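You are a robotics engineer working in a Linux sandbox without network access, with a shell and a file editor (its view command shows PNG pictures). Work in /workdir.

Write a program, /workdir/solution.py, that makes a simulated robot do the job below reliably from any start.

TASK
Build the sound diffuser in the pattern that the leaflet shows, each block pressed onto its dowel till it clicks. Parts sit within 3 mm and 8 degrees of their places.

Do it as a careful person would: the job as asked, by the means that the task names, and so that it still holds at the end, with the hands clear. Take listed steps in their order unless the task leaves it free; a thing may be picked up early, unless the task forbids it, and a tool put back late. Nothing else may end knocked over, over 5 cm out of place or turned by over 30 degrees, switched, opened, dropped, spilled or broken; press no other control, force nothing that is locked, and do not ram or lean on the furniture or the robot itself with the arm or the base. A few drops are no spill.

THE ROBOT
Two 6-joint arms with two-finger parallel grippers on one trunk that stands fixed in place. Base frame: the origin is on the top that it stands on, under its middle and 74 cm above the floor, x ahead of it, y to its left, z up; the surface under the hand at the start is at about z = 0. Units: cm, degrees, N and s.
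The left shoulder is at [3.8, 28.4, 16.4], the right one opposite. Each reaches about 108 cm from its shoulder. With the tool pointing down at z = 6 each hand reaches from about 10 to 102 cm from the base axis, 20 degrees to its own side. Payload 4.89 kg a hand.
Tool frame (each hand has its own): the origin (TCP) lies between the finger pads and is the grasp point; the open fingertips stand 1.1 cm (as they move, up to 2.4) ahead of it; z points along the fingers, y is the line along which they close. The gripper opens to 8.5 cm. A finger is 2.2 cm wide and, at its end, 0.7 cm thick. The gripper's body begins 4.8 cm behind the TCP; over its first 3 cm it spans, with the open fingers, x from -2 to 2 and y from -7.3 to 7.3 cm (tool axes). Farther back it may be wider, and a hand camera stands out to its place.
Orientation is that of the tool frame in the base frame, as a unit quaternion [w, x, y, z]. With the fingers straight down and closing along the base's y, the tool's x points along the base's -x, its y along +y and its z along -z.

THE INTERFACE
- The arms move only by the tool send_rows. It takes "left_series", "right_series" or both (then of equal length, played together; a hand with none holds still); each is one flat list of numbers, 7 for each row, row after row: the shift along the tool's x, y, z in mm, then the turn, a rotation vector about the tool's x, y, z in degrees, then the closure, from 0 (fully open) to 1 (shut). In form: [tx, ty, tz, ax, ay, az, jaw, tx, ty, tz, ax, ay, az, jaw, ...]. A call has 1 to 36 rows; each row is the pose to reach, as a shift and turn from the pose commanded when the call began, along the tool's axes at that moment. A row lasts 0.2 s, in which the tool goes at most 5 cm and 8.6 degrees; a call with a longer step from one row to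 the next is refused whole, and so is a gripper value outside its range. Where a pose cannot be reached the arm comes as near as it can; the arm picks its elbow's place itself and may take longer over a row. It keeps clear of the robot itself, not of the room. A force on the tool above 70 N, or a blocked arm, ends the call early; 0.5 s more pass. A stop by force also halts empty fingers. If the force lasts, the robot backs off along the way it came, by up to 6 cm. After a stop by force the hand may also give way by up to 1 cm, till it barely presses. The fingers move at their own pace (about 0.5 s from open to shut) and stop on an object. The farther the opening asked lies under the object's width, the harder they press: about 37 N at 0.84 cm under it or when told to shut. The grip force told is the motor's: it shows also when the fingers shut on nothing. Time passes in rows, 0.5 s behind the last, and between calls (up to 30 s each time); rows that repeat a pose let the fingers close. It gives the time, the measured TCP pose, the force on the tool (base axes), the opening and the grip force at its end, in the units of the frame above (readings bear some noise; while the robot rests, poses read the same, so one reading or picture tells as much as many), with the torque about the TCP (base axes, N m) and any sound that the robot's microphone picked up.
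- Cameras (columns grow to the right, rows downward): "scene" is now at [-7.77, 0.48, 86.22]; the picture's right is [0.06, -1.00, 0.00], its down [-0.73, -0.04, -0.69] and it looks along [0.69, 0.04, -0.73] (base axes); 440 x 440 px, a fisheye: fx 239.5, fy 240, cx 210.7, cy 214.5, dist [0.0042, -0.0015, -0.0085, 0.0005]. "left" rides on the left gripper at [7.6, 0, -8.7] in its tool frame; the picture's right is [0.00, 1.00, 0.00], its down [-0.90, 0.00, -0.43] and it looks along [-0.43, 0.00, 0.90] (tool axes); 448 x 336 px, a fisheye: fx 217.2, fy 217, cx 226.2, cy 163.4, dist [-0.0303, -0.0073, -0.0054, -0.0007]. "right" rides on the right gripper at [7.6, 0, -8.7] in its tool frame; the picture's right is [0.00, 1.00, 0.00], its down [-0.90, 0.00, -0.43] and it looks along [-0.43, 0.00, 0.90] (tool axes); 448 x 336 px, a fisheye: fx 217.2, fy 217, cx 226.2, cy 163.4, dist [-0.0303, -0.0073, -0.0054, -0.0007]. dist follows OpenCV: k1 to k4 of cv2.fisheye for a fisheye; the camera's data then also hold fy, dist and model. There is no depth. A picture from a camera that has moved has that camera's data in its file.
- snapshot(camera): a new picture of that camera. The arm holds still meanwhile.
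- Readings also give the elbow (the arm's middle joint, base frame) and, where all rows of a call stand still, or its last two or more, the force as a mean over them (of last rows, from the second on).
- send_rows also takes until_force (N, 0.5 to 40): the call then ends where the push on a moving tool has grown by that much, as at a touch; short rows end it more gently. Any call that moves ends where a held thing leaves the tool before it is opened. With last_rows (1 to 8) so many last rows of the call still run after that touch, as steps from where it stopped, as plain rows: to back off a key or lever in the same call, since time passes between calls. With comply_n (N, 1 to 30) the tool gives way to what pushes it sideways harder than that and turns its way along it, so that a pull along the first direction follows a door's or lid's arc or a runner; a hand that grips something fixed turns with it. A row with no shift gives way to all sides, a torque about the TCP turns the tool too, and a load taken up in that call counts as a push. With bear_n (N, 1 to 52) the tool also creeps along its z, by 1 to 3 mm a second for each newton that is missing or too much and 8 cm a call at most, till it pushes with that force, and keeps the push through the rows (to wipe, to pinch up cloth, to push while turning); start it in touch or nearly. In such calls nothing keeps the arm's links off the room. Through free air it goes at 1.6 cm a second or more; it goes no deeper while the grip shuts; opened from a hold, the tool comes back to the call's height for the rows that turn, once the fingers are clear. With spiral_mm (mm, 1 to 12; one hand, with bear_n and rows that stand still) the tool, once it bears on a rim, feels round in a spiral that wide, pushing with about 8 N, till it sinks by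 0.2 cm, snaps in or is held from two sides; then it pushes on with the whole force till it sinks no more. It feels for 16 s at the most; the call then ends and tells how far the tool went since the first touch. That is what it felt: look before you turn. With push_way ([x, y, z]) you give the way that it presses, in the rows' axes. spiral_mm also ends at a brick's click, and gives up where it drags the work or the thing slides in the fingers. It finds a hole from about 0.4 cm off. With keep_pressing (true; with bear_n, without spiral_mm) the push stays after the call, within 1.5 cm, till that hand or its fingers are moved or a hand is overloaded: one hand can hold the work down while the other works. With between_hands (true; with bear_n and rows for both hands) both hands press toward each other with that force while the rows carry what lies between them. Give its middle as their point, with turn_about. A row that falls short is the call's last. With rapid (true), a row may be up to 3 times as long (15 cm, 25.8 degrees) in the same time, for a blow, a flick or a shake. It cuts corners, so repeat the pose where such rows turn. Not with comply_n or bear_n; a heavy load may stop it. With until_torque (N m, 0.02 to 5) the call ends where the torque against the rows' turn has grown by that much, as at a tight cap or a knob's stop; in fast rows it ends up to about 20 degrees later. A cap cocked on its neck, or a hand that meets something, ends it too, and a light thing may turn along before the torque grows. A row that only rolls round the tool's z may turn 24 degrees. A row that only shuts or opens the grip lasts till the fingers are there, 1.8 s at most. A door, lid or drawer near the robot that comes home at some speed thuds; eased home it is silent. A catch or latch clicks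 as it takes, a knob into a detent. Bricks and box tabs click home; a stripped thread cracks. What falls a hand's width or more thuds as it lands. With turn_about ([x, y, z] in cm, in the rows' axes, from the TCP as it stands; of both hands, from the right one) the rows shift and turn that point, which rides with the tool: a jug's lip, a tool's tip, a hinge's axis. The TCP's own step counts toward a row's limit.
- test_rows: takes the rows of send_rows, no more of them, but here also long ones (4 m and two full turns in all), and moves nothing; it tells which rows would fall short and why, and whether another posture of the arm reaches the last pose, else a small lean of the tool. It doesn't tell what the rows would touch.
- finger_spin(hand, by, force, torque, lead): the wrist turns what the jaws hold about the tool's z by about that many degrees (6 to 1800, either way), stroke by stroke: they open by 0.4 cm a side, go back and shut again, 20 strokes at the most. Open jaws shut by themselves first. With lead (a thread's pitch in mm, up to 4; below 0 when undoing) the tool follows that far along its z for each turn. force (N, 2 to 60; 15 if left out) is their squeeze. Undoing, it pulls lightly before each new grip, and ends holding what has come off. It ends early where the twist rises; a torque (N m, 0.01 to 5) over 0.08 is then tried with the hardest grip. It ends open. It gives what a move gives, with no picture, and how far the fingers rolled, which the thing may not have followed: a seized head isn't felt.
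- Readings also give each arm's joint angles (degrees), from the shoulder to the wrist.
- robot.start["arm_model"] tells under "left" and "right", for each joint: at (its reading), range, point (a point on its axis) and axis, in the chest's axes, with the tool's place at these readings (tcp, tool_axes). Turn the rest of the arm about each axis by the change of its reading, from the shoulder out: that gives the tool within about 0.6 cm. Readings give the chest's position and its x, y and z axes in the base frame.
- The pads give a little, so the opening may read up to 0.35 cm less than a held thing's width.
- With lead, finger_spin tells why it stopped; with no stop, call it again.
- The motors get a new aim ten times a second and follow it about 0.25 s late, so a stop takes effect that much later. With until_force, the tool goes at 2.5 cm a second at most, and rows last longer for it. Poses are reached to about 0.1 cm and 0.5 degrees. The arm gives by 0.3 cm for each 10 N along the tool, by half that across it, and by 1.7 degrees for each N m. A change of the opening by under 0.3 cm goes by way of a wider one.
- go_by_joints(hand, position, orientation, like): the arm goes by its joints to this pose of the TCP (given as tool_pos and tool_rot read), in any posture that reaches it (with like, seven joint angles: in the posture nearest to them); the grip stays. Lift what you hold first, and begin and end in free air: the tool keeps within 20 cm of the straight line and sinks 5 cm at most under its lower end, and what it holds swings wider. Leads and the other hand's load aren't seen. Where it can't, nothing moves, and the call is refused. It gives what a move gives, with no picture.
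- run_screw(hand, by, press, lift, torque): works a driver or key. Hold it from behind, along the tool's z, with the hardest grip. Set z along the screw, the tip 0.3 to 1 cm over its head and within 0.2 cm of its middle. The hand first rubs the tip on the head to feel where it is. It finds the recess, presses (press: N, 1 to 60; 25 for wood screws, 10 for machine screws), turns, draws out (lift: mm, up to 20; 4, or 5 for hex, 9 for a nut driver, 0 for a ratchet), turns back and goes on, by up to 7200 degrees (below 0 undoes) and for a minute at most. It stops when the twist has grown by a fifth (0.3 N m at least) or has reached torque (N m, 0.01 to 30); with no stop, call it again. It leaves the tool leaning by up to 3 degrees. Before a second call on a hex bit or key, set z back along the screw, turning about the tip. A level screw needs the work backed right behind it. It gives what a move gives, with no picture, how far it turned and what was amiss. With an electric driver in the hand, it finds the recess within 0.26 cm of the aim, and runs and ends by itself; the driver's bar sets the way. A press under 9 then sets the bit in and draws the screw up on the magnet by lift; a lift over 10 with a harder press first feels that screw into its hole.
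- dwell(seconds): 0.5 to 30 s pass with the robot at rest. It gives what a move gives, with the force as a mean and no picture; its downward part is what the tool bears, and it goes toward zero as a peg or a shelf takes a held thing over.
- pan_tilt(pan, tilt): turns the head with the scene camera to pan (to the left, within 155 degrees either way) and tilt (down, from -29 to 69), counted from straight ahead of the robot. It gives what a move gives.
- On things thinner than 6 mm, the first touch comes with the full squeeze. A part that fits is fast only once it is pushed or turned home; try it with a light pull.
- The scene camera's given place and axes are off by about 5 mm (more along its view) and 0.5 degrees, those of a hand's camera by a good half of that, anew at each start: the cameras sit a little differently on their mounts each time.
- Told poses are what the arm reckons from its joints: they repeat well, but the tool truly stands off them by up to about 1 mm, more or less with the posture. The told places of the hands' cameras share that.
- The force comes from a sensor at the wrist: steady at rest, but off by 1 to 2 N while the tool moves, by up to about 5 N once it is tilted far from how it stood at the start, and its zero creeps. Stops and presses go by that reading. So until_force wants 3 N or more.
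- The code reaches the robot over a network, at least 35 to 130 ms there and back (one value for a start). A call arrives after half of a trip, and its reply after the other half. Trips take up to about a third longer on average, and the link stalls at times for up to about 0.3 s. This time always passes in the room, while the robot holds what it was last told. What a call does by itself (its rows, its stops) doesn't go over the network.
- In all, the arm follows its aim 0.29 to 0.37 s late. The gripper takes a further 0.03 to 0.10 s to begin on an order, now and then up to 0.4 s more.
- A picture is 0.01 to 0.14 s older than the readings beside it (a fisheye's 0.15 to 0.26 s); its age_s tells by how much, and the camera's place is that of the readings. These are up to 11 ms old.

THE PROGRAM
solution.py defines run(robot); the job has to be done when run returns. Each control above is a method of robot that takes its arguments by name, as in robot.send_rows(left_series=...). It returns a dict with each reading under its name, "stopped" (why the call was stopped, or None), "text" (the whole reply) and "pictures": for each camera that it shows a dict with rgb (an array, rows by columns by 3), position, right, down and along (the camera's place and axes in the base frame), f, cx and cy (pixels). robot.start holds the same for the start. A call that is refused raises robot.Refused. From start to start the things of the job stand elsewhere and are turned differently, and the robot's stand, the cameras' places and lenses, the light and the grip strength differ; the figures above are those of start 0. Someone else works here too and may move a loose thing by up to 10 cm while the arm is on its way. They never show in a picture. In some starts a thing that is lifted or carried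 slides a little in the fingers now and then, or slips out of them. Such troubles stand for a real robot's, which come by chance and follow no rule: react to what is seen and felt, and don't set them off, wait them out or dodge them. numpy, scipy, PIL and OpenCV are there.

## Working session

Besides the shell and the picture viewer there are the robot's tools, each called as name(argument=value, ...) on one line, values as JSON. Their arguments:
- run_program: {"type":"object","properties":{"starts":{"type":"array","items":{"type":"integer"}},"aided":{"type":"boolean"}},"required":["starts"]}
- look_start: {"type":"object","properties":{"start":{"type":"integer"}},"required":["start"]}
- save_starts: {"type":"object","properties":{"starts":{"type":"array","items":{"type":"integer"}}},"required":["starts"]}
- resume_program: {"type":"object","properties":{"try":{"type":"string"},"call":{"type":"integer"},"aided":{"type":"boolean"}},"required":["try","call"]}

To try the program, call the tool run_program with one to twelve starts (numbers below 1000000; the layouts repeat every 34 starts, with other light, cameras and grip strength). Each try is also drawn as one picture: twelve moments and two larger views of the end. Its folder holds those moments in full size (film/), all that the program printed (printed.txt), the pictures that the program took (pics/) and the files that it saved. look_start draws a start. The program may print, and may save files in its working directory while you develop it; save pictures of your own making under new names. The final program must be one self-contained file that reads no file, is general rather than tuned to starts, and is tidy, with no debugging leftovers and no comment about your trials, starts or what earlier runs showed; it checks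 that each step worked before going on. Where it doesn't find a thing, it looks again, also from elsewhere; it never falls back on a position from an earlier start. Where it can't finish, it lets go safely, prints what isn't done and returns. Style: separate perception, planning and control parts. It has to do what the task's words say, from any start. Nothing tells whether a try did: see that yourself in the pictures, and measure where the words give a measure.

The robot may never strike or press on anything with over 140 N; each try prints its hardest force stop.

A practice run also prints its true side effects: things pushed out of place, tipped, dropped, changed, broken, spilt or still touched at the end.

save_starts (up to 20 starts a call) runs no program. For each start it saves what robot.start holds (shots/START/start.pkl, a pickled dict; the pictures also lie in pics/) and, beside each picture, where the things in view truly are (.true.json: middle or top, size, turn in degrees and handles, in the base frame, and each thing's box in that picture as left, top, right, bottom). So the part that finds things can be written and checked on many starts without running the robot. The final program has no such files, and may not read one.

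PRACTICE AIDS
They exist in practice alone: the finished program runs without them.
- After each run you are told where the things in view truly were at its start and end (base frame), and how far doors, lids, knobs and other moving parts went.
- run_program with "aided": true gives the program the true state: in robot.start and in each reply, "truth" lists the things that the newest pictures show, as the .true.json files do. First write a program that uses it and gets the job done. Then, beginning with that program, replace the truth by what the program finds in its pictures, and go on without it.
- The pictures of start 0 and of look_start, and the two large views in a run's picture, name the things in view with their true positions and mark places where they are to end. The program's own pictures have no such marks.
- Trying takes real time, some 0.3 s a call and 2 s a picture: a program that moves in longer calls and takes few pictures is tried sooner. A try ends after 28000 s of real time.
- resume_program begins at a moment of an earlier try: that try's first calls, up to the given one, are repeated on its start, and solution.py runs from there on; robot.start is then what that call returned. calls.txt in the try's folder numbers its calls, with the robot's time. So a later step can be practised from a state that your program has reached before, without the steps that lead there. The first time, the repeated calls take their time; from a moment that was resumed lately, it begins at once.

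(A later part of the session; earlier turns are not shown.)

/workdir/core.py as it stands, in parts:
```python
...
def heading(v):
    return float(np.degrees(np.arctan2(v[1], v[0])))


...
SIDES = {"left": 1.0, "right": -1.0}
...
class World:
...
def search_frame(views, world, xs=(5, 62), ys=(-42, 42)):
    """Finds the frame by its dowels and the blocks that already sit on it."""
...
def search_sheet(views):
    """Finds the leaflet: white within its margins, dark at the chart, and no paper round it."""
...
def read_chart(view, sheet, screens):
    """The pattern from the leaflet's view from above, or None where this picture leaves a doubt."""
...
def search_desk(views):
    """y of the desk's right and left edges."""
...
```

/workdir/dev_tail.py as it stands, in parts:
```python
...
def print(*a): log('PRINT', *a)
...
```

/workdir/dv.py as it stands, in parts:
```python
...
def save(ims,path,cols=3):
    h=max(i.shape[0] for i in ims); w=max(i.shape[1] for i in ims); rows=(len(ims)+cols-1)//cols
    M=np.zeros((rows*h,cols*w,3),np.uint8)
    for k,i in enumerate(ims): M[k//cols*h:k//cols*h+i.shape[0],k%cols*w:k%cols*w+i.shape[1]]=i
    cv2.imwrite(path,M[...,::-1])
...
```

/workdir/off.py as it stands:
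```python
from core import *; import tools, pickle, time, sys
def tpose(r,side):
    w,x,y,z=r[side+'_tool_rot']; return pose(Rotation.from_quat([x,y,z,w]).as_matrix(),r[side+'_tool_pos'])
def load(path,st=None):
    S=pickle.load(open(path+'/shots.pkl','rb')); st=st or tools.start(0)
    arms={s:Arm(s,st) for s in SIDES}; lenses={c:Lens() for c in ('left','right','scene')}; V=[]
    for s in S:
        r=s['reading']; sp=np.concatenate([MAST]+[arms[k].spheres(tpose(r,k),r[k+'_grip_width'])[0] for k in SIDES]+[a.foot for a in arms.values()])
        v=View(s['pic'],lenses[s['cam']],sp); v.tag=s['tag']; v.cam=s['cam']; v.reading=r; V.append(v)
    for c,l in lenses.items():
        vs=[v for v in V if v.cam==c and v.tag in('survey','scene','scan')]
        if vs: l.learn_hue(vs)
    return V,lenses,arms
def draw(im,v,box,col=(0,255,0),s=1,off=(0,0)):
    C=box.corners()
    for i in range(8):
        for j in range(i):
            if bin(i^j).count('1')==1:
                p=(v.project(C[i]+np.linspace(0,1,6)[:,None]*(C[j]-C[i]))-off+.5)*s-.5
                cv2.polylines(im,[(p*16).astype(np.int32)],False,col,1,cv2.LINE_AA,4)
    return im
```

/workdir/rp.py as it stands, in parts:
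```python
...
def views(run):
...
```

run_program(starts=[612,613,614,615,616,617,618,619,620,621,622,623])

```text
start 612: the program ran to its end; ended at 718 s after 361 calls; force stops 0; side effects: none; picture: runs/042_start612/film.png
truly, at the start (base frame, cm): diffuser frame middle [22.1, 1.7, 1.6], turned 27.0 degrees; diffuser block middle [37.5, 46.4, 2.6], turned -179.0 degrees; diffuser block middle [15.8, -17.1, 2.0], turned -178.0 degrees; diffuser block middle [23.8, 31.3, 2.6], turned -21.0 degrees; diffuser block middle [52.0, -34.1, 3.3], turned -149.0 degrees; diffuser block middle [27.6, 42.1, 5.1], turned 37.0 degrees; diffuser block middle [27.8, -34.9, 5.1], turned -77.0 degrees; diffuser block middle [54.6, 32.9, 2.3], turned -35.0 degrees; diffuser block middle [40.5, -42.1, 3.9], turned 12.0 degrees; diffuser block middle [44.9, 13.0, 2.8], turned -154.0 degrees; diffuser block middle [22.5, -16.2, 6.4], turned 105.0 degrees; diffuser block middle [36.3, 29.9, 6.4], turned -14.0 degrees; diffuser block middle [57.0, -25.5, 2.3], turned -85.0 degrees; diffuser leaflet middle [62.4, 4.4, 13.3], turned -87.0 degrees; block board middle [33.5, 32.5, 0.6], turned -90.0 degrees; block board middle [33.5, -28.5, 0.6], turned -90.0 degrees
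truly, at the end (base frame, cm): diffuser frame middle [22.1, 1.7, 1.6], turned 26.0 degrees; diffuser block middle [20.7, -0.7, 3.5], turned 26.0 degrees; diffuser block middle [18.5, -7.0, 3.5], turned 116.0 degrees; diffuser block middle [22.8, 5.6, 3.5], turned 26.0 degrees; diffuser block middle [29.1, 3.4, 4.8], turned -64.0 degrees; diffuser block middle [27.0, 7.7, 6.0], turned -64.0 degrees; diffuser block middle [22.7, -4.9, 6.0], turned 26.0 degrees; diffuser block middle [24.9, 1.4, 6.0], turned 117.0 degrees; diffuser block middle [14.4, 1.4, 4.8], turned -154.0 degrees; diffuser block middle [27.0, -2.9, 4.8], turned -154.0 degrees; diffuser block middle [18.6, 3.5, 7.3], turned 116.0 degrees; diffuser block middle [16.4, -2.8, 7.3], turned -154.0 degrees; diffuser block middle [31.2, -0.8, 7.3], turned -64.0 degrees
truly, parts that move: film viewer take-up reel turns from 0 (shut) to 360 (open) degrees: 0 at the start, 0 to 0 on the way, 0 at the end
Trying again: the blue block isn't where it was
All twelve blocks have clicked home.

start 613: the program ran to its end; ended at 168 s after 106 calls; force stops 0; side effects: none; picture: runs/042_start613/film.png
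truly, at the start (base frame, cm): diffuser frame middle [23.7, -7.4, 1.6], turned 41.0 degrees; diffuser block middle [32.6, 26.9, 2.6], turned 60.0 degrees; diffuser block middle [37.8, -35.2, 2.6], turned 1.0 degrees; diffuser block middle [26.9, 38.3, 2.1], turned -3.0 degrees; diffuser block middle [40.1, 27.2, 5.1], turned 56.0 degrees; diffuser block middle [26.6, 19.7, 5.1], turned -175.0 degrees; diffuser block middle [29.5, -27.0, 3.9], turned 31.0 degrees; diffuser block middle [45.4, 2.5, 2.3], turned 3.0 degrees; diffuser block middle [42.6, -27.2, 6.4], turned 131.0 degrees; diffuser block middle [19.5, 14.0, 6.4], turned -95.0 degrees; diffuser block middle [44.6, -39.7, 6.4], turned 125.0 degrees; diffuser leaflet middle [62.5, -10.6, 13.3], turned -91.0 degrees; block board middle [33.5, 22.5, 0.6], turned -90.0 degrees; block board middle [32.9, -38.8, 0.6], turned -92.0 degrees
truly, at the end (base frame, cm): diffuser frame middle [23.7, -7.4, 1.6], turned 41.0 degrees; diffuser block middle [32.6, 26.9, 2.6], turned 60.0 degrees; diffuser block middle [37.8, -35.2, 2.6], turned 1.0 degrees; diffuser block middle [26.9, 38.3, 2.1], turned -3.0 degrees; diffuser block middle [17.1, -47.3, 3.9], turned 153.0 degrees; diffuser block middle [40.1, 27.2, 5.1], turned 56.0 degrees; diffuser block middle [12.1, -30.4, 2.3], turned 59.0 degrees; diffuser block middle [26.6, 19.7, 5.1], turned -175.0 degrees; diffuser block middle [29.5, -27.0, 3.9], turned 31.0 degrees; diffuser block middle [45.4, 2.5, 2.3], turned 3.0 degrees; diffuser block middle [42.6, -27.2, 6.4], turned 131.0 degrees; diffuser block middle [19.5, 14.0, 6.4], turned -95.0 degrees; diffuser block middle [44.6, -39.7, 6.4], turned 125.0 degrees
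truly, parts that move: film viewer take-up reel turns from 0 (shut) to 360 (open) degrees: 0 at the start, 0 to 0 on the way, 0 at the end
Stopping: the leaflet's pattern can't be read
Not done: the dowels at (row, column) [(0, 0), (0, 1), (0, 2), (0, 3), (1, 0), (1, 1), (1, 2), (1, 3), (2, 0), (2, 1), (2, 2), (2, 3)] have no block.

start 614: the program ran to its end; ended at 1007 s after 482 calls; force stops 0; side effects: none; picture: runs/042_start614/film.png
truly, at the start (base frame, cm): diffuser frame middle [34.1, -6.8, 1.6], turned 0.0 degrees; diffuser block middle [47.6, 26.1, 2.6], turned -78.0 degrees; diffuser block middle [53.3, -44.5, 1.5], turned 17.0 degrees; diffuser block middle [41.9, 10.9, 2.6], turned -50.0 degrees; diffuser block middle [14.7, -56.4, 2.3], turned 48.0 degrees; diffuser block middle [32.0, 23.6, 5.1], turned 178.0 degrees; diffuser block middle [27.4, -26.1, 5.1], turned 5.0 degrees; diffuser block middle [28.1, 3.5, 3.5], turned 179.0 degrees; diffuser block middle [31.3, -49.5, 3.9], turned -90.0 degrees; diffuser block middle [16.8, 6.4, 3.3], turned -14.0 degrees; diffuser block middle [20.2, -37.1, 6.4], turned -175.0 degrees; diffuser block middle [42.5, 36.0, 6.4], turned -6.0 degrees; diffuser block middle [44.8, -51.9, 6.4], turned -121.0 degrees; diffuser leaflet middle [61.4, -9.9, 13.3], turned -88.0 degrees; block board middle [33.5, -38.5, 0.6], turned -90.0 degrees; block board middle [33.5, 22.5, 0.6], turned -90.0 degrees
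truly, at the end (base frame, cm): diffuser frame middle [33.8, -6.8, 1.6], turned 0.0 degrees; diffuser block middle [26.7, -13.0, 3.5], turned 180.0 degrees; diffuser block middle [36.2, -3.7, 3.5], turned 180.0 degrees; diffuser block middle [31.4, -8.4, 3.5], turned -90.0 degrees; diffuser block middle [36.1, -13.1, 4.8], turned 90.0 degrees; diffuser block middle [31.4, -13.1, 6.0], turned 89.0 degrees; diffuser block middle [40.9, -3.8, 6.0], turned 90.0 degrees; diffuser block middle [36.1, -8.4, 6.0], turned 89.0 degrees; diffuser block middle [40.8, -8.5, 4.8], turned -90.0 degrees; diffuser block middle [26.8, -3.6, 4.8], turned 0.0 degrees; diffuser block middle [31.5, -3.7, 7.3], turned -90.0 degrees; diffuser block middle [26.7, -8.3, 7.3], turned 180.0 degrees; diffuser block middle [40.8, -13.2, 7.3], turned -90.0 degrees
truly, parts that move: film viewer take-up reel turns from 0 (shut) to 360 (open) degrees: 0 at the start, 0 to 0 on the way, 0 at the end; gear table second top drawer slides from 0 (shut) to 400 (open) mm: 0 at the start, 0 to 0 on the way, 0 at the end
Trying again: the orange block wasn't grasped
Trying again: the orange block wasn't grasped
All twelve blocks have clicked home.

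start 615: the program ran to its end; ended at 941 s after 465 calls; force stops 0; side effects: none; picture: runs/042_start615/film.png
truly, at the start (base frame, cm): diffuser frame middle [33.3, -2.5, 1.6], turned -109.0 degrees; diffuser block middle [56.5, 35.8, 1.5], turned -2.0 degrees; diffuser block middle [23.2, -20.7, 2.6], turned -16.0 degrees; diffuser block middle [44.1, 17.2, 2.6], turned -35.0 degrees; diffuser block middle [56.7, -36.5, 3.3], turned -159.0 degrees; diffuser block middle [39.7, 30.7, 5.1], turned -111.0 degrees; diffuser block middle [29.8, -54.0, 2.3], turned 170.0 degrees; diffuser block middle [46.6, 40.8, 5.1], turned -162.0 degrees; diffuser block middle [28.2, -33.3, 3.9], turned 12.0 degrees; diffuser block middle [29.8, 44.1, 3.3], turned -109.0 degrees; diffuser block middle [40.2, -19.9, 6.4], turned 161.0 degrees; diffuser block middle [19.4, 35.7, 5.3], turned 103.0 degrees; diffuser block middle [50.8, -55.3, 2.3], turned -68.0 degrees; diffuser leaflet middle [67.6, -3.2, 13.3], turned -90.0 degrees; block board middle [38.5, -33.5, 0.6], turned -90.0 degrees; block board middle [38.5, 27.5, 0.6], turned -90.0 degrees
truly, at the end (base frame, cm): diffuser frame middle [33.2, -2.4, 1.6], turned -109.0 degrees; diffuser block middle [35.4, -5.6, 3.5], turned -18.0 degrees; diffuser block middle [32.4, 0.3, 3.5], turned -19.0 degrees; diffuser block middle [29.5, 6.3, 3.5], turned -19.0 degrees; diffuser block middle [38.4, 3.3, 4.8], turned -109.0 degrees; diffuser block middle [33.9, -10.1, 6.0], turned 72.0 degrees; diffuser block middle [30.9, -4.1, 6.0], turned 72.0 degrees; diffuser block middle [28.0, 1.8, 6.0], turned -109.0 degrees; diffuser block middle [29.4, -8.6, 4.8], turned -108.0 degrees; diffuser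 block middle [26.5, -2.6, 4.8], turned 72.0 degrees; diffuser block middle [36.9, -1.2, 7.3], turned 161.0 degrees; diffuser block middle [33.9, 4.8, 7.3], turned 71.0 degrees; diffuser block middle [25.0, -7.1, 7.3], turned 71.0 degrees
truly, parts that move: film viewer take-up reel turns from 0 (shut) to 360 (open) degrees: 0 at the start, 0 to 0 on the way, 0 at the end
Trying again: the left hand didn't arrive: stopped in row 7 (left hand): the held thing left the tool; the commanded pose is now the measured one
The orange block has slipped out of the left hand.
Trying again: the orange block isn't where it was
Trying again: the left hand didn't arrive: stopped in row 7 (left hand): the held thing left the tool; the commanded pose is now the measured one
The orange block has slipped out of the left hand.
Trying again: the left hand didn't arrive: stopped in row 7 (left hand): the held thing left the tool; the commanded pose is now the measured one
The blue block has slipped out of the left hand.
Trying again: the left hand didn't arrive: stopped in row 7 (left hand): the held thing left the tool; the commanded pose is now the measured one
The blue block has slipped out of the left hand.
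All twelve blocks have clicked home.

start 616: the program ran to its end; ended at 974 s after 481 calls; force stops 0; side effects: none; picture: runs/042_start616/film.png
truly, at the start (base frame, cm): diffuser frame middle [30.3, -8.2, 1.6], turned -169.0 degrees; diffuser block middle [35.2, 14.2, 2.6], turned 143.0 degrees; diffuser block middle [23.3, -34.6, 2.6], turned 145.0 degrees; diffuser block middle [52.0, 24.8, 2.6], turned 94.0 degrees; diffuser block middle [24.1, -45.6, 3.9], turned -32.0 degrees; diffuser block middle [16.1, 18.6, 2.3], turned 19.0 degrees; diffuser block middle [40.7, -56.7, 5.1], turned 175.0 degrees; diffuser block middle [45.4, 25.6, 5.1], turned -76.0 degrees; diffuser block middle [56.7, -41.8, 3.2], turned 99.0 degrees; diffuser block middle [48.3, 16.1, 3.9], turned 123.0 degrees; diffuser block middle [39.7, -38.8, 6.4], turned -14.0 degrees; diffuser block middle [37.4, 43.5, 2.3], turned 36.0 degrees; diffuser block middle [45.1, -65.6, 2.3], turned -119.0 degrees; film viewer plug middle [19.7, -78.5, 21.5], turned 90.0 degrees; film viewer take-up reel middle [31.2, -87.9, 26.0], turned to 0.0 degrees (shut 0.0, open 360.0); film viewer cord middle [21.4, -85.2, 13.4]
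truly, at the end (base frame, cm): diffuser frame middle [30.2, -8.3, 1.6], turned -169.0 degrees; diffuser block middle [36.0, -0.8, 3.5], turned 101.0 degrees; diffuser block middle [32.2, -6.3, 3.5], turned 101.0 degrees; diffuser block middle [28.5, -11.8, 3.5], turned 11.0 degrees; diffuser block middle [26.8, -2.6, 4.8], turned 101.0 degrees; diffuser block middle [27.6, -7.2, 6.0], turned 101.0 degrees; diffuser block middle [23.9, -12.7, 6.0], turned -169.0 degrees; diffuser block middle [31.4, -1.7, 6.0], turned -169.0 degrees; diffuser block middle [37.7, -10.0, 4.8], turned 101.0 degrees; diffuser block middle [23.0, -8.0, 4.8], turned 11.0 degrees; diffuser block middle [36.9, -5.4, 7.3], turned 11.0 degrees; diffuser block middle [22.1, -3.4, 7.3], turned 11.0 degrees; diffuser block middle [33.1, -10.9, 7.3], turned 101.0 degrees
truly, parts that move: film viewer take-up reel turns from 0 (shut) to 360 (open) degrees: 0 at the start, 0 to 0 on the way, 0 at the end; gear table second top drawer slides from 0 (shut) to 400 (open) mm: 0 at the start, 0 to 0 on the way, 0 at the end
Trying again: the left hand didn't arrive: stopped in row 7 (left hand): the held thing left the tool; the commanded pose is now the measured one
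The cream block has slipped out of the left hand.
Trying again: the blue block isn't where it was
Trying again: the left hand didn't arrive: stopped in row 7 (left hand): the held thing left the tool; the commanded pose is now the measured one
The blue block has slipped out of the left hand.
All twelve blocks have clicked home.

start 617: the program ran to its end; ended at 638 s after 310 calls; force stops 0; side effects: none; picture: runs/042_start617/film.png
truly, at the start (base frame, cm): diffuser frame middle [38.1, -4.4, 1.6], turned -86.0 degrees; diffuser block middle [20.9, 18.5, 2.3], turned 125.0 degrees; diffuser block middle [38.5, -40.1, 2.6], turned 163.0 degrees; diffuser block middle [37.5, 11.7, 2.2], turned -160.0 degrees; diffuser block middle [18.7, -28.0, 2.8], turned -111.0 degrees; diffuser block middle [26.6, 32.4, 5.1], turned -47.0 degrees; diffuser block middle [56.4, -40.8, 4.0], turned -1.0 degrees; diffuser block middle [40.5, 28.3, 5.1], turned -43.0 degrees; diffuser block middle [29.0, -20.9, 3.9], turned -30.0 degrees; diffuser block middle [38.2, 36.9, 3.9], turned 147.0 degrees; diffuser block middle [22.6, -6.8, 5.3], turned -39.0 degrees; diffuser block middle [49.7, 17.9, 6.4], turned 174.0 degrees; diffuser block middle [32.6, -30.2, 6.4], turned -157.0 degrees; diffuser leaflet middle [65.8, -8.3, 13.3], turned -92.0 degrees; block board middle [37.8, 27.1, 0.6], turned -90.0 degrees; block board middle [38.5, -33.5, 0.6], turned -90.0 degrees
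truly, at the end (base frame, cm): diffuser frame middle [37.9, -4.4, 1.6], turned -86.0 degrees; diffuser block middle [31.1, 2.2, 3.5], turned -176.0 degrees; diffuser block middle [36.1, -2.2, 3.5], turned -86.0 degrees; diffuser block middle [41.1, -6.6, 3.5], turned -176.0 degrees; diffuser block middle [31.8, -7.2, 4.8], turned -86.0 degrees; diffuser block middle [31.5, -2.5, 6.0], turned -176.0 degrees; diffuser block middle [41.4, -11.2, 6.0], turned 4.0 degrees; diffuser block middle [36.4, -6.9, 6.0], turned -86.0 degrees; diffuser block middle [40.5, 2.8, 4.8], turned 4.0 degrees; diffuser block middle [36.8, -11.6, 4.8], turned -176.0 degrees; diffuser block middle [35.8, 2.5, 7.3], turned 4.0 degrees; diffuser block middle [32.1, -11.9, 7.3], turned 94.0 degrees; diffuser block middle [40.8, -1.9, 7.3], turned -176.0 degrees
truly, parts that move: film viewer take-up reel turns from 0 (shut) to 360 (open) degrees: 0 at the start, 0 to 0 on the way, 0 at the end
Trying again: the cream block isn't where it was
All twelve blocks have clicked home.

start 618: the program ran to its end; ended at 905 s after 434 calls; force stops 0; side effects: none; picture: runs/042_start618/film.png
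truly, at the start (base frame, cm): diffuser frame middle [28.0, -3.4, 1.6], turned -164.0 degrees; diffuser block middle [30.2, 15.2, 2.6], turned -100.0 degrees; diffuser block middle [46.8, -8.0, 1.5], turned -113.0 degrees; diffuser block middle [43.1, 14.7, 2.6], turned 4.0 degrees; diffuser block middle [35.7, -21.3, 3.9], turned -178.0 degrees; diffuser block middle [26.4, 38.6, 5.1], turned 81.0 degrees; diffuser block middle [16.2, -29.6, 2.3], turned -73.0 degrees; diffuser block middle [37.0, 49.3, 2.3], turned -66.0 degrees; diffuser block middle [42.9, -29.7, 3.9], turned 41.0 degrees; diffuser block middle [51.3, 42.7, 3.6], turned 149.0 degrees; diffuser block middle [60.6, -31.9, 2.3], turned 1.0 degrees; diffuser block middle [27.8, 26.0, 6.4], turned 73.0 degrees; diffuser block middle [18.8, -35.3, 5.3], turned -77.0 degrees; diffuser leaflet middle [67.3, -3.0, 13.3], turned -93.0 degrees; block board middle [38.5, 27.5, 0.6], turned -90.0 degrees; block board middle [38.5, -33.5, 0.6], turned -90.0 degrees
truly, at the end (base frame, cm): diffuser frame middle [27.9, -3.5, 1.6], turned -164.0 degrees; diffuser block middle [26.5, -7.2, 3.5], turned -74.0 degrees; diffuser block middle [29.7, -1.3, 3.5], turned -74.0 degrees; diffuser block middle [32.9, 4.5, 3.5], turned 16.0 degrees; diffuser block middle [35.5, -4.5, 4.8], turned -163.0 degrees; diffuser block middle [25.2, -2.6, 6.0], turned 17.0 degrees; diffuser block middle [22.0, -8.5, 6.0], turned 17.0 degrees; diffuser block middle [28.4, 3.2, 6.0], turned 16.0 degrees; diffuser block middle [23.9, 1.9, 4.8], turned -164.0 degrees; diffuser block middle [20.7, -4.0, 4.8], turned -73.0 degrees; diffuser block middle [31.0, -5.8, 7.3], turned 16.0 degrees; diffuser block middle [34.2, 0.0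, 7.3], turned 106.0 degrees; diffuser block middle [19.4, 0.5, 7.3], turned -73.0 degrees
truly, parts that move: film viewer take-up reel turns from 0 (shut) to 360 (open) degrees: 0 at the start, 0 to 0 on the way, 0 at the end
Trying again: the left hand didn't arrive: stopped in row 3 (left hand): the held thing left the tool; the commanded pose is now the measured one
The blue block has slipped out of the left hand.
Trying again: the blue block wasn't grasped
The black block has slipped out of the right hand.
Trying again: the right hand didn't arrive: stopped in row 3 (right hand): the held thing left the tool; the commanded pose is now the measured one
All twelve blocks have clicked home.

start 619: the program ran to its end; ended at 881 s after 436 calls; force stops 0; side effects: none; picture: runs/042_start619/film.png
truly, at the start (base frame, cm): diffuser frame middle [39.2, -3.8, 1.6], turned -89.0 degrees; diffuser block middle [31.6, 20.4, 2.6], turned -12.0 degrees; diffuser block middle [24.4, -38.6, 2.6], turned -175.0 degrees; diffuser block middle [45.1, 11.3, 2.0], turned -96.0 degrees; diffuser block middle [50.3, -46.7, 3.9], turned 115.0 degrees; diffuser block middle [23.5, 9.7, 2.8], turned 152.0 degrees; diffuser block middle [60.1, -27.4, 2.3], turned -72.0 degrees; diffuser block middle [35.7, 31.4, 5.1], turned 122.0 degrees; diffuser block middle [35.3, -45.2, 3.9], turned 51.0 degrees; diffuser block middle [45.9, 30.7, 3.9], turned 84.0 degrees; diffuser block middle [31.8, -16.2, 4.5], turned -89.0 degrees; diffuser block middle [54.5, 49.7, 2.3], turned -32.0 degrees; diffuser block middle [44.3, -27.5, 6.4], turned 157.0 degrees; diffuser leaflet middle [65.7, 2.1, 13.3], turned -92.0 degrees; block board middle [38.3,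 27.7, 0.6], turned -91.0 degrees; block board middle [38.5, -33.5, 0.6], turned -90.0 degrees
truly, at the end (base frame, cm): diffuser frame middle [39.1, -3.7, 1.6], turned -89.0 degrees; diffuser block middle [37.5, -1.4, 3.5], turned 1.0 degrees; diffuser block middle [32.7, 3.3, 3.5], turned -89.0 degrees; diffuser block middle [42.3, -6.0, 3.5], turned -89.0 degrees; diffuser block middle [42.1, 3.4, 4.8], turned 91.0 degrees; diffuser block middle [42.4, -10.7, 6.0], turned -179.0 degrees; diffuser block middle [37.6, -6.1, 6.0], turned -179.0 degrees; diffuser block middle [32.8, -1.4, 6.0], turned -179.0 degrees; diffuser block middle [32.9, -6.1, 4.8], turned -179.0 degrees; diffuser block middle [37.7, -10.8, 4.8], turned 1.0 degrees; diffuser block middle [42.2, -1.3, 7.3], turned 1.0 degrees; diffuser block middle [37.4, 3.3, 7.3], turned 1.0 degrees; diffuser block middle [33.0, -10.8, 7.3], turned -179.0 degrees
truly, parts that move: film viewer take-up reel turns from 0 (shut) to 360 (open) degrees: 0 at the start, 0 to 0 on the way, 0 at the end; gear table second top drawer slides from 0 (shut) to 400 (open) mm: 0 at the start, 0 to 0 on the way, 0 at the end
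Trying again: the right hand didn't arrive: stopped in row 7 (right hand): the held thing left the tool; the commanded pose is now the measured one
The cream block has slipped out of the right hand.
Trying again: the left hand didn't arrive: stopped in row 3 (left hand): the held thing left the tool; the commanded pose is now the measured one
The blue block has slipped out of the left hand.
Trying again: the blue block isn't where it was
All twelve blocks have clicked home.

start 620: the program ran to its end; ended at 638 s after 310 calls; force stops 0; side effects: none; picture: runs/042_start620/film.png
truly, at the start (base frame, cm): diffuser frame middle [37.8, 1.3, 1.6], turned 100.0 degrees; diffuser block middle [57.0, 40.9, 1.5], turned 5.0 degrees; diffuser block middle [27.5, -15.8, 2.6], turned -131.0 degrees; diffuser block middle [21.5, -1.1, 1.5], turned -21.0 degrees; diffuser block middle [19.1, -34.5, 2.8], turned -113.0 degrees; diffuser block middle [37.2, 30.7, 5.1], turned -150.0 degrees; diffuser block middle [20.2, -7.7, 4.0], turned 96.0 degrees; diffuser block middle [35.6, 22.3, 5.1], turned -105.0 degrees; diffuser block middle [29.8, -44.0, 3.5], turned 53.0 degrees; diffuser block middle [47.4, 45.9, 3.9], turned 20.0 degrees; diffuser block middle [48.6, -36.1, 6.4], turned -158.0 degrees; diffuser block middle [46.3, 24.2, 6.4], turned 47.0 degrees; diffuser block middle [28.9, -34.0, 6.4], turned 21.0 degrees; diffuser leaflet middle [66.3, -1.1, 13.3], turned -89.0 degrees; block board middle [38.5, 32.5, 0.6], turned -90.0 degrees; block board middle [38.5, -28.5, 0.6], turned -90.0 degrees
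truly, at the end (base frame, cm): diffuser frame middle [37.6, 1.4, 1.6], turned 100.0 degrees; diffuser block middle [34.2, 3.2, 3.5], turned -170.0 degrees; diffuser block middle [45.0, -4.5, 3.5], turned -171.0 degrees; diffuser block middle [39.6, -0.7, 3.5], turned -80.0 degrees; diffuser block middle [38.0, 8.6, 4.8], turned 99.0 degrees; diffuser block middle [38.8, 4.0, 6.0], turned -170.0 degrees; diffuser block middle [33.4, 7.8, 6.0], turned 100.0 degrees; diffuser block middle [44.2, 0.1, 6.0], turned -81.0 degrees; diffuser block middle [35.7, -6.1, 4.8], turned 100.0 degrees; diffuser block middle [43.4, 4.7, 4.8], turned 9.0 degrees; diffuser block middle [34.9, -1.5, 7.3], turned -80.0 degrees; diffuser block middle [42.6, 9.4, 7.3], turned 10.0 degrees; diffuser block middle [40.3, -5.3, 7.3], turned -80.0 degrees
truly, parts that move: film viewer take-up reel turns from 0 (shut) to 360 (open) degrees: 0 at the start, 0 to 0 on the way, 0 at the end
Trying again: the left hand didn't arrive: stopped in row 10 (left hand): the held thing left the tool; the commanded pose is now the measured one
The orange block has slipped out of the left hand.
All twelve blocks have clicked home.

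start 621: the program ran to its end; ended at 819 s after 409 calls; force stops 0; side effects: none; picture: runs/042_start621/film.png
truly, at the start (base frame, cm): diffuser frame middle [37.4, -2.5, 1.6], turned -92.0 degrees; diffuser block middle [42.7, 43.9, 2.1], turned 167.0 degrees; diffuser block middle [38.5, -18.6, 2.4], turned 30.0 degrees; diffuser block middle [19.4, 38.3, 2.1], turned -41.0 degrees; diffuser block middle [23.2, -37.3, 3.9], turned 74.0 degrees; diffuser block middle [32.8, 38.3, 5.1], turned 176.0 degrees; diffuser block middle [31.4, -53.5, 2.3], turned -67.0 degrees; diffuser block middle [21.8, -5.2, 4.0], turned 142.0 degrees; diffuser block middle [19.9, -24.3, 3.2], turned -70.0 degrees; diffuser block middle [28.5, 25.0, 3.9], turned 48.0 degrees; diffuser block middle [47.9, -42.2, 6.4], turned 147.0 degrees; diffuser block middle [44.0, 28.9, 6.4], turned 150.0 degrees; diffuser block middle [61.6, -29.6, 2.3], turned 1.0 degrees; diffuser leaflet middle [66.7, 7.7, 13.3], turned -92.0 degrees; block board middle [38.5, -33.5, 0.6], turned -90.0 degrees; block board middle [36.3, 29.0, 0.6], turned -100.0 degrees
truly, at the end (base frame, cm): diffuser frame middle [37.2, -2.6, 1.6], turned -92.0 degrees; diffuser block middle [31.2, 4.7, 3.5], turned 178.0 degrees; diffuser block middle [35.7, -0.2, 3.5], turned -2.0 degrees; diffuser block middle [40.3, -5.0, 3.5], turned 179.0 degrees; diffuser block middle [35.4, -9.5, 4.8], turned 178.0 degrees; diffuser block middle [40.1, -9.7, 6.0], turned 178.0 degrees; diffuser block middle [35.6, -4.9, 6.0], turned -92.0 degrees; diffuser block middle [31.0, 0.0, 6.0], turned 178.0 degrees; diffuser block middle [30.9, -4.7, 4.8], turned -92.0 degrees; diffuser block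 middle [40.6, 4.4, 4.8], turned 88.0 degrees; diffuser block middle [35.9, 4.5, 7.3], turned 178.0 degrees; diffuser block middle [30.7, -9.4, 7.3], turned 88.0 degrees; diffuser block middle [40.4, -0.3, 7.3], turned 178.0 degrees
truly, parts that move: film viewer take-up reel turns from 0 (shut) to 360 (open) degrees: 0 at the start, 0 to 0 on the way, 0 at the end
The block at (1, 3) has popped off its catch.
Trying again: the right hand didn't arrive: stopped in row 9 (right hand): the held thing left the tool; the commanded pose is now the measured one
The blue block has slipped out of the right hand.
Trying again: the left hand didn't arrive: stopped in row 11 (left hand): the held thing left the tool; the commanded pose is now the measured one
The black block has slipped out of the left hand.
All twelve blocks have clicked home.

start 622: the program ran to its end; ended at 682 s after 345 calls; force stops 0; side effects: none; picture: runs/042_start622/film.png
truly, at the start (base frame, cm): diffuser frame middle [41.3, 7.0, 1.6], turned -78.0 degrees; diffuser block middle [27.8, 32.4, 2.6], turned 116.0 degrees; diffuser block middle [32.2, -37.0, 2.4], turned -138.0 degrees; diffuser block middle [21.5, 17.9, 1.5], turned -101.0 degrees; diffuser block middle [37.5, -15.2, 3.9], turned -53.0 degrees; diffuser block middle [55.5, 32.0, 4.1], turned -104.0 degrees; diffuser block middle [28.3, -20.5, 5.1], turned 108.0 degrees; diffuser block middle [45.5, 25.1, 5.1], turned 80.0 degrees; diffuser block middle [28.2, -11.5, 3.9], turned 39.0 degrees; diffuser block middle [37.2, 39.8, 3.9], turned 180.0 degrees; diffuser block middle [36.7, -22.9, 6.4], turned 179.0 degrees; diffuser block middle [37.5, 26.2, 6.4], turned 50.0 degrees; diffuser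 block middle [51.5, -31.0, 6.4], turned -110.0 degrees; diffuser leaflet middle [67.8, 16.7, 13.3], turned -90.0 degrees; block board middle [36.9, -22.1, 0.6], turned -90.0 degrees; block board middle [35.9, 39.0, 0.6], turned -98.0 degrees
truly, at the end (base frame, cm): diffuser frame middle [41.1, 7.1, 1.6], turned -78.0 degrees; diffuser block middle [39.1, 9.1, 3.5], turned 102.0 degrees; diffuser block middle [44.7, 5.4, 3.5], turned 12.0 degrees; diffuser block middle [33.6, 12.7, 3.5], turned 12.0 degrees; diffuser block middle [41.1, -0.1, 4.8], turned -78.0 degrees; diffuser block middle [40.1, 4.5, 6.0], turned -168.0 degrees; diffuser block middle [34.5, 8.1, 6.0], turned -168.0 degrees; diffuser block middle [45.7, 0.8, 6.0], turned 102.0 degrees; diffuser block middle [35.5, 3.5, 4.8], turned 12.0 degrees; diffuser block middle [42.8, 14.6, 4.8], turned -168.0 degrees; diffuser block middle [43.7, 10.0, 7.3], turned -78.0 degrees; diffuser block middle [38.2, 13.7, 7.3], turned 102.0 degrees; diffuser block middle [36.5, -1.1, 7.3], turned -168.0 degrees
truly, parts that move: film viewer take-up reel turns from 0 (shut) to 360 (open) degrees: 0 at the start, 0 to 0 on the way, 0 at the end
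Trying again: the orange block wasn't grasped
Trying again: the right hand didn't arrive: stopped in row 8 (right hand): the held thing left the tool; the commanded pose is now the measured one
The black block has slipped out of the right hand.
All twelve blocks have clicked home.

start 623: the program ran to its end; ended at 773 s after 384 calls; force stops 0; side effects: none; picture: runs/042_start623/film.png
truly, at the start (base frame, cm): diffuser frame middle [37.8, 7.7, 1.6], turned -26.0 degrees; diffuser block middle [32.9, 51.9, 2.6], turned -48.0 degrees; diffuser block middle [18.5, -30.4, 1.5], turned -64.0 degrees; diffuser block middle [54.6, 34.1, 2.1], turned -9.0 degrees; diffuser block middle [36.9, -17.6, 3.9], turned -5.0 degrees; diffuser block middle [18.9, 37.4, 4.5], turned -172.0 degrees; diffuser block middle [45.8, -27.4, 5.1], turned 92.0 degrees; diffuser block middle [18.3, 46.3, 4.0], turned 139.0 degrees; diffuser block middle [37.1, -24.8, 3.9], turned -136.0 degrees; diffuser block middle [28.1, 42.7, 3.9], turned 23.0 degrees; diffuser block middle [20.7, -10.9, 5.3], turned 90.0 degrees; diffuser block middle [37.4, 41.3, 6.4], turned 129.0 degrees; diffuser block middle [49.4, -14.4, 6.4], turned -67.0 degrees; diffuser leaflet middle [66.5, 7.3, 13.3], turned -93.0 degrees; block board middle [37.6, 41.1, 0.6], turned -93.0 degrees; block board middle [38.5, -23.5, 0.6], turned -90.0 degrees
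truly, at the end (base frame, cm): diffuser frame middle [37.5, 7.8, 1.6], turned -26.0 degrees; diffuser block middle [34.7, 7.4, 3.5], turned -116.0 degrees; diffuser block middle [28.4, 5.3, 3.5], turned -26.0 degrees; diffuser block middle [41.0, 9.6, 3.5], turned -27.0 degrees; diffuser block middle [43.1, 3.3, 4.8], turned -116.0 degrees; diffuser block middle [45.2, 7.5, 6.0], turned 64.0 degrees; diffuser block middle [32.6, 3.2, 6.0], turned 154.0 degrees; diffuser block middle [38.9, 5.3, 6.0], turned -26.0 degrees; diffuser block middle [32.6, 13.7, 4.8], turned 64.0 degrees; diffuser block middle [36.8, 1.1, 4.8], turned -116.0 degrees; diffuser block middle [41.0, -1.0, 7.3], turned 64.0 degrees; diffuser block middle [36.8, 11.6, 7.3], turned 64.0 degrees; diffuser block middle [30.5, 9.5, 7.3], turned 154.0 degrees
truly, parts that move: film viewer take-up reel turns from 0 (shut) to 360 (open) degrees: 0 at the start, 0 to 0 on the way, 0 at the end
Trying again: the cream block wasn't grasped
Trying again: the right hand didn't arrive: stopped in row 13 (right hand): the held thing left the tool; the commanded pose is now the measured one
The orange block has slipped out of the right hand.
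Trying again: the blue block wasn't grasped
All twelve blocks have clicked home.
```

View /workdir/runs/042_start613/film.png

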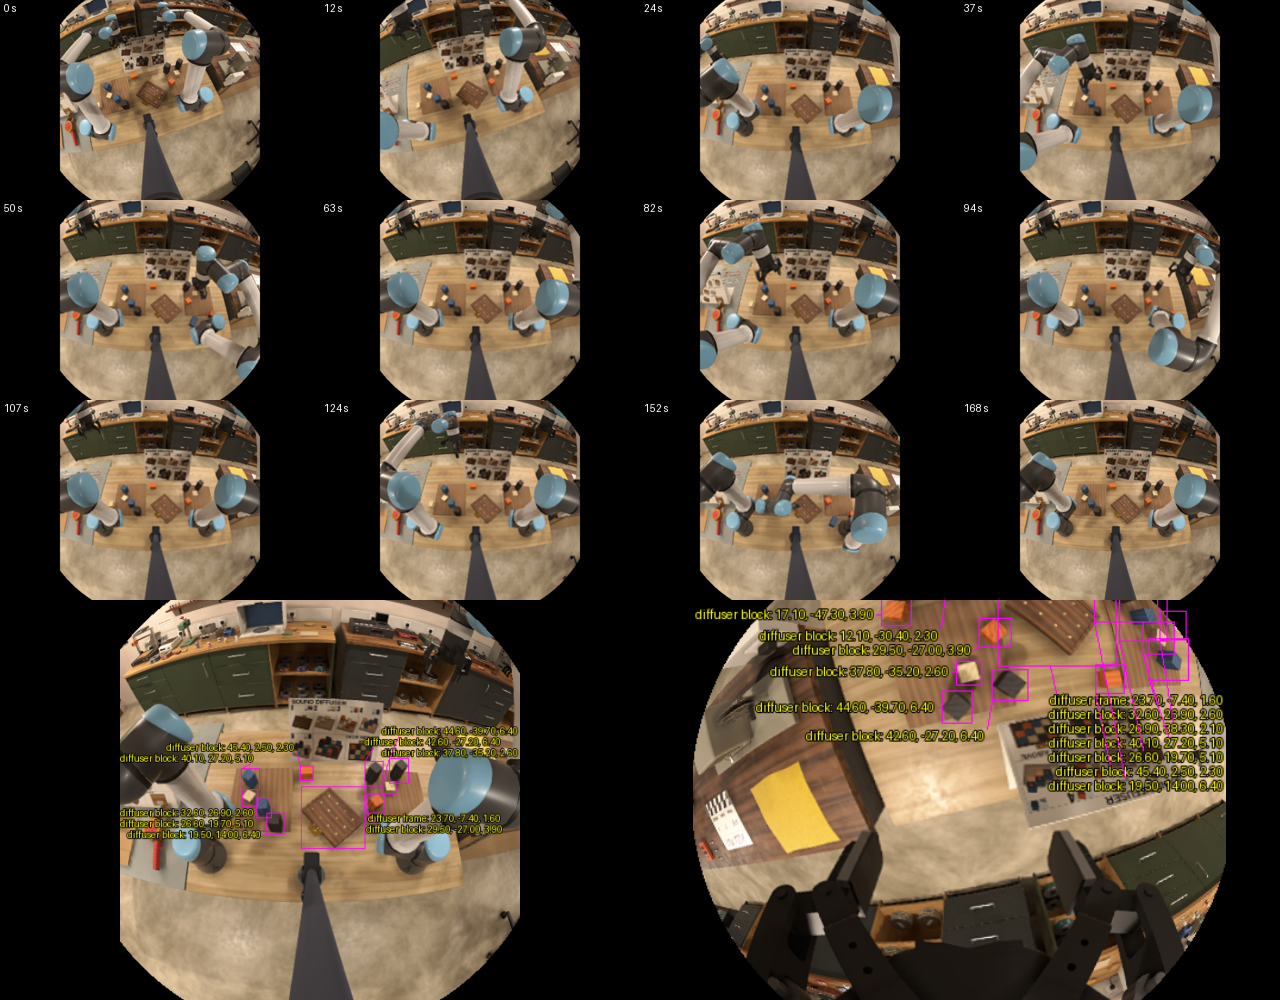

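```bash
cd /workdir; cat rp.py; ls runs/042_start613/pics | grep png | tr '\n' ' '; grep -n "def search_sheet" -A150 parts/p4b_finders* | cut -d- -f2- | head -220
```

```text
"""rebuild views from a final run's pics"""
from core import *; import tools, json, glob
from off import draw
np.set_printoptions(precision=2, suppress=True, linewidth=200)
ST=tools.start(0); ARMS={k:Arm(k,ST) for k in SIDES}
CAMR=np.array([[0,1,0],[-0.9026,0,-0.4305],[-0.4305,0,0.9026]])
def views(run):
    L={c:Lens() for c in ('left','right','scene')}; V={}
    for f in sorted(glob.glob(f'runs/{run}/pics/*.png')):
        n,c=f.split('/')[-1][:-4].split('_')
        if c=='scene': continue
        p=json.load(open(f[:-4]+'.json')); p['rgb']=cv2.imread(f)[...,::-1]
        R=Rotation.from_matrix(np.array([p['right'],p['down'],p['along']]).T@CAMR).as_matrix(); T=pose(R,np.array(p['position'])-R@CAMERA_AT)
        sp=np.concatenate([MAST,BRACKET_SPHERES,ARMS[c].spheres(T,8.5,(1,0,0,0))[0]]+[a.foot for a in ARMS.values()])
        v=View(p,L[c],sp); v.T=T; v.cam=c; v.n=int(n); V[int(n),c]=v
    for c in SIDES: L[c].learn_hue([v for v in V.values() if v.cam==c and 18<v.n<60])
    return V
000_left.png 000_right.png 000_scene.png 005_left.png 007_left.png 011_right.png 013_right.png 017_scene.png 019_left.png 022_left.png 024_left.png 026_left.png 029_left.png 031_left.png 033_left.png 036_left.png 040_right.png 042_right.png 044_right.png 047_right.png 049_right.png 051_right.png 054_right.png 056_right.png 061_left.png 064_left.png 066_left.png 068_left.png 071_left.png 073_left.png 075_left.png 078_left.png 082_right.png 084_right.png 086_right.png 089_right.png 091_right.png 093_right.png 096_right.png 098_right.png 102_left.png 105_left.png 108_left.png 115_right.png 118_right.png 125_right.png 117:def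 search_sheet(views):
    """Finds the leaflet: white within its margins, dark at the chart, and no paper round it."""
    width, length = SHEET_SIZE
    side, rising = width / 2, np.linspace(1, length - 1, 8)
    white = np.concatenate([grid([-side + 0.8, side - 0.8], rising, [0]), grid(np.linspace(-19, 19, 9), [0.7, 13.6], [0])])
    dark = np.concatenate([grid([-side - 1.2, side + 1.2], rising[:4], [0]), grid(np.linspace(-19, 19, 9), [-1.2], [0]),
                           grid(CHART_AT[0] + np.array([-4, 0, 4]), CHART_AT[1] + np.array([-3, 0, 3]), [0])])
    best = np.array([55.0, 0.0, 0.0])
    for steps, counts in (((1.5, 1.5, 5), (10, 26, 3)), ((0.4, 0.4, 1), (4, 4, 4))):
        trials = best + grid(*[step * np.arange(-n, n + 1) for step, n in zip(steps, counts)])
        poses = np.array([sheet_pose(0, 0, yaw) for yaw in np.unique(trials[:, 2])])
        turned = poses[np.unique(trials[:, 2], return_inverse=True)[1], :3, :3]
        points = np.concatenate([white, dark]) @ np.swapaxes(turned, 1, 2) + (trials * (1, 1, 0))[:, None]
        paper = agreement(views, "paper", points)[0]
        score = paper[:, :len(white)].mean(1) - paper[:, len(white):].mean(1)
        best = trials[score.argmax()]
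    return sheet_pose(*best) if score.max() > 0.2 else None


def read_chart(view, sheet, screens):
    """The pattern from the leaflet's view from above, or None where this picture leaves a doubt."""
    middles = np.array([(*CHART_PITCH * cell_offset(cell), 0) for cell in CELLS])
    half = CHART_PITCH * np.array([2, 1.5]) + 0.6
    border = np.concatenate([grid(np.linspace(-0.9, 0.9, 8) * half[0], [-half[1], half[1]], [0]),
                             grid([-half[0], half[0]], np.linspace(-0.9, 0.9, 6) * half[1], [0])])
    outward = 0.4 * np.sign(border) * np.isclose(np.abs(border), (*half, 1))
    places = grid(CHART_AT[0] + np.arange(-1.6, 1.7, 0.15), CHART_AT[1] + np.arange(-1.6, 1.7, 0.15), [0])[:, None]

    def colours(points):
        return view.sample(view.smooth, apply(sheet, points))

    contrast = tones(colours(places + border + outward))[2] - tones(colours(places + border - outward))[2]
    place = places[np.minimum(contrast, 1).mean(1).argmax()]
    patches = place + middles[:, None] + grid([-0.5, 0, 0.5], [-0.5, 0, 0.5], [0])
    if np.minimum(contrast, 1).mean(1).max() < 0.6 or view.sees(apply(sheet, patches), screens).mean(1).min() < 1:
        return None
    paper = np.median(colours(place + border + 1.5 * outward), 0)
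    u, v, l = (a - b for a, b in zip(tones(np.median(colours(patches), 1)), tones(paper)))
    names = np.where(u < -0.3, "orange", np.where(u + v > 0.3, "blue", np.where(l > np.median(l[np.abs(u) < 0.15]), "cream", "black")))
    if any((names == colour).sum() != EACH for colour in COLOURS) or l[names == "cream"].min() < l[names == "black"].max() + 0.2:
        return None
    hanger = grid([-0.8, 0.8], half[1] + np.array([0.5, 1.1]), [0])
    for way in (1, -1):
        if tones(colours(place + way * hanger))[1].mean() < tones(paper)[1] - 0.25:
            return dict(zip(CELLS, (str(name) for name in names[::way])))
    return None


def search_desk(views):
    """y of the desk's right and left edges."""
    ys = np.arange(-90, 90, 0.5)
    wood = np.median(agreement(views, "desk", plane(np.arange(10, 70, 1.5), ys, 0), doubt=0.05)[0], 0)
    rise, span = np.correlate(wood, np.repeat([-1, 1], 12), "same"), int(DESK_WIDTH / 0.5)
    right = ys[(rise[:-span] - rise[span:]).argmax()]
    return right, right + DESK_WIDTH


def search_boards(views, world):
    xs, ys = np.arange(0, 75, 0.5), np.arange(-75, 75, 0.5)
    points = plane(xs, ys, BOARD_SIZE[2])
    evidence = agreement(views, "board", points)[0] - agreement(views, "desk", points)[0]
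    evidence[(world.frame_boxes()[0].distance(points) < 0.5) | (points[..., 1] < world.desk[0])] = -0.5
    local, boards = plane(np.arange(-24, 24.1, 0.5), np.arange(-24, 24.1, 0.5), 0), []
    for _ in range(2):
        found = []
        for yaw in np.arange(-90, 90, 3.0):
            kernel = Box(flat_pose(0, 0, yaw), (*BOARD_SIZE[:2], 9)).distance(local) < 0
            score = cv2.filter2D(evidence, -1, kernel / kernel.sum(), borderType=cv2.BORDER_CONSTANT)
            i, j = np.unravel_index(score.argmax(), score.shape)
            found.append((score[i, j], xs[i], ys[j], yaw))
        if max(found)[0] > 0.15:
            boards.append(Box(flat_pose(*max(found)[1:], BOARD_SIZE[2] / 2), BOARD_SIZE))
            evidence[boards[-1].distance(points) < 1] = -0.5
    return boards


@functools.lru_cache(maxsize=None)
def resting_turns(colour):
    """Ways in which a block may stand, lie or lean."""
    turns = [turn(Z, yaw) for yaw in range(0, 90, 10)]
    turns += [turn(Z, way) @ turn(X, 18) @ turn(Z, yaw) for way in range(0, 360, 45) for yaw in range(0, 90, 22)]
    turns += [turn(Z, yaw) @ turn(X, pitch) @ turn(Z, roll) for yaw in range(0, 180, 12)
              for pitch, roll in ((90, 0), (90, 18), (90, -18), (74, 0), (106, 0), (56, 0), (124, 0))]
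    return np.array(turns)


def settled(block, world):
    """A fitted pose made level, and set on the desk or a board, where it nearly is so."""
    flat = world.laid_flat(block)
    distance, angle = gap(flat, block.T)
    if angle > 3.5:
        return block.T
    return flat if distance < 0.45 else pose(flat[:3, :3], block.centre)


def steadiness(colour, T, supports):
    """1 for a pose in which a block is borne on all sides, less where it would hover, fall over or sink in."""
    outline = apply(T, block_outline(colour, 1.1).points)
    gaps = np.min([outline[:, 2]] + [box.distance(outline) for box in supports], axis=0)
    borne = (outline[gaps < 0.55] - T[:3, 3]) @ compass(8).T
    if gaps.min() < -0.7:
        return 0.72 if gaps.min() > -1.2 else 0.4
    return 1.0 if borne.max(0, initial=-9).min() > -0.3 else 0.72


def block_fill(views, colour, T, screens):
    """Share of a block's visible faces that has its colour, and how much of them is seen."""
    normals = np.repeat(np.concatenate([np.eye(3), -np.eye(3)]), 8, axis=0)
    spots = np.where(normals != 0, normals, np.tile(0.6 * CORNERS, (6, 1))) * np.array(block_size(colour)) / 2
    points, normals = apply(T, spots), normals @ T[:3, :3].T
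    total, seen, whole = 0.0, 1e-3, 1e-2
    for view in views:
        facing = -(unit(points - view.eye) * normals).sum(-1)
        weight = counted_faces(colour, [normals], [facing - 0.2])[0] * facing
        whole += weight.sum()
        weight = weight * view.sees(points, screens, before_robot=colour in UNLIKE_ROBOT)
        total, seen = total + weight @ view.sample(view.looks(colour), points), seen + weight.sum()
    return total / seen, seen / whole


def fit_block(views, colour, T, screens, reaches=(1.0, 0.7, 0.5, 0.35, 0.25), spacing=1.1, freedom=LOOSE):
    fit = fit_pose(views, [(block_outline(colour, spacing), colour)], T, freedom, reaches, screens)
    fit.support *= min(1.0, block_fill(views, colour, fit.T, screens)[0] / 0.6) * min(1.0, fit.count / 16)
    if colour == "cream":
        fit.support *= np.clip(silhouette_score(views, colour, fit.T[None], screens)[0] / 0.3, 0, 1)
    return fit


def likeliest(fits, colour, supports):
    return max(fits, key=lambda fit: fit.support * steadiness(colour, fit.T, supports))


def refit_block(views, colour, T, screens, supports):
    """Fits a block from a pose that is nearly right; the squat ones may rest on another face than was thought."""
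    turns = [np.eye(3)] + ([turn(X, 90), turn(Y, 90)] if abs(HEIGHTS[colour] - WIDTH) < 2 else [])
    reaches, plumb = (0.8, 0.6, 0.4, 0.3, 0.25), np.abs(T[2, :3]) > 0.99999
    fits = [fit_block(views, colour, T @ pose(R), screens, reaches, 0.7) for R in turns]
    fits[0].support += 0.02
    if plumb.any():  # one that rested level most likely still does
        fits.append(fit_block(views, colour, T, screens, reaches, 0.7, np.where([*plumb, *~plumb], 0.2, LOOSE)))
        fits[-1].support += 0.06
    return likeliest(fits, colour, supports)


def locate_block(views, colour, point, screens, supports):
    """The best pose for a block of this colour round a point."""
    turns = resting_turns(colour)
    rise = np.abs(turns[:, 2]) @ (np.array(block_size(colour)) / 2)
    floor = max(0.0, point[2] - 3.6)
    poses = np.tile(np.eye(4), (len(turns), 1, 1))
    poses[:, :3, :3], poses[:, :2, 3], poses[:, 2, 3] = turns, point[:2], rise + floor + 0.4
```

```bash
cd /workdir; cat > t54.py <<'E'
from rp import *
from dv import save
V = views('042_start613')
vs = list(V.values())
s1 = [v for v in vs if 18 < v.n < 58]; s2 = [v for v in vs if 60 < v.n < 100]; late=[v for v in vs if v.n > 100]
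for c in SIDES: print(c, [v for v in vs if v.cam==c][0].lens.hue)
for s in (s1, s2):
    sh = search_sheet(s); print('sheet', None if sh is None else (sh[:3,3], heading(sh[:3,0])), 'desk', search_desk(s))
    w = World(); w.desk = search_desk(s); w.sheet = sh
    f = search_frame(s, w); print('frame', f.T[:3,3], f.support)
    if sh is not None: print([read_chart(v, sh, []) is not None for v in s+late])
ims = []
for v in s2[::2] + late:
    im = np.ascontiguousarray(v.rgb.astype(np.uint8)); cv2.putText(im, f'{v.n} {v.cam}', (4,14), 0, .5, (255,255,0)); ims.append(im)
save(ims[-12:], 'v/a.png', 4)
E
python3 t54.py
```

```text
left (-0.21760272979736328, -0.3639259338378906)
right (-0.3614788055419922, -0.315792441368103)
sheet None desk (np.float64(-68.0), np.float64(53.0))
frame [24.71 -8.87 -0.  ] 0.5963592580692497
sheet (array([64.4, 40.2,  0. ]), -93.999999999906) desk (np.float64(-68.0), np.float64(53.0))
frame [24.38 -8.3  -0.  ] 0.6851587370301817
[False, False, False, False, False, False, False, False, False, False, False, False, False, False, False, False, False, False, False, False, False, False]
```

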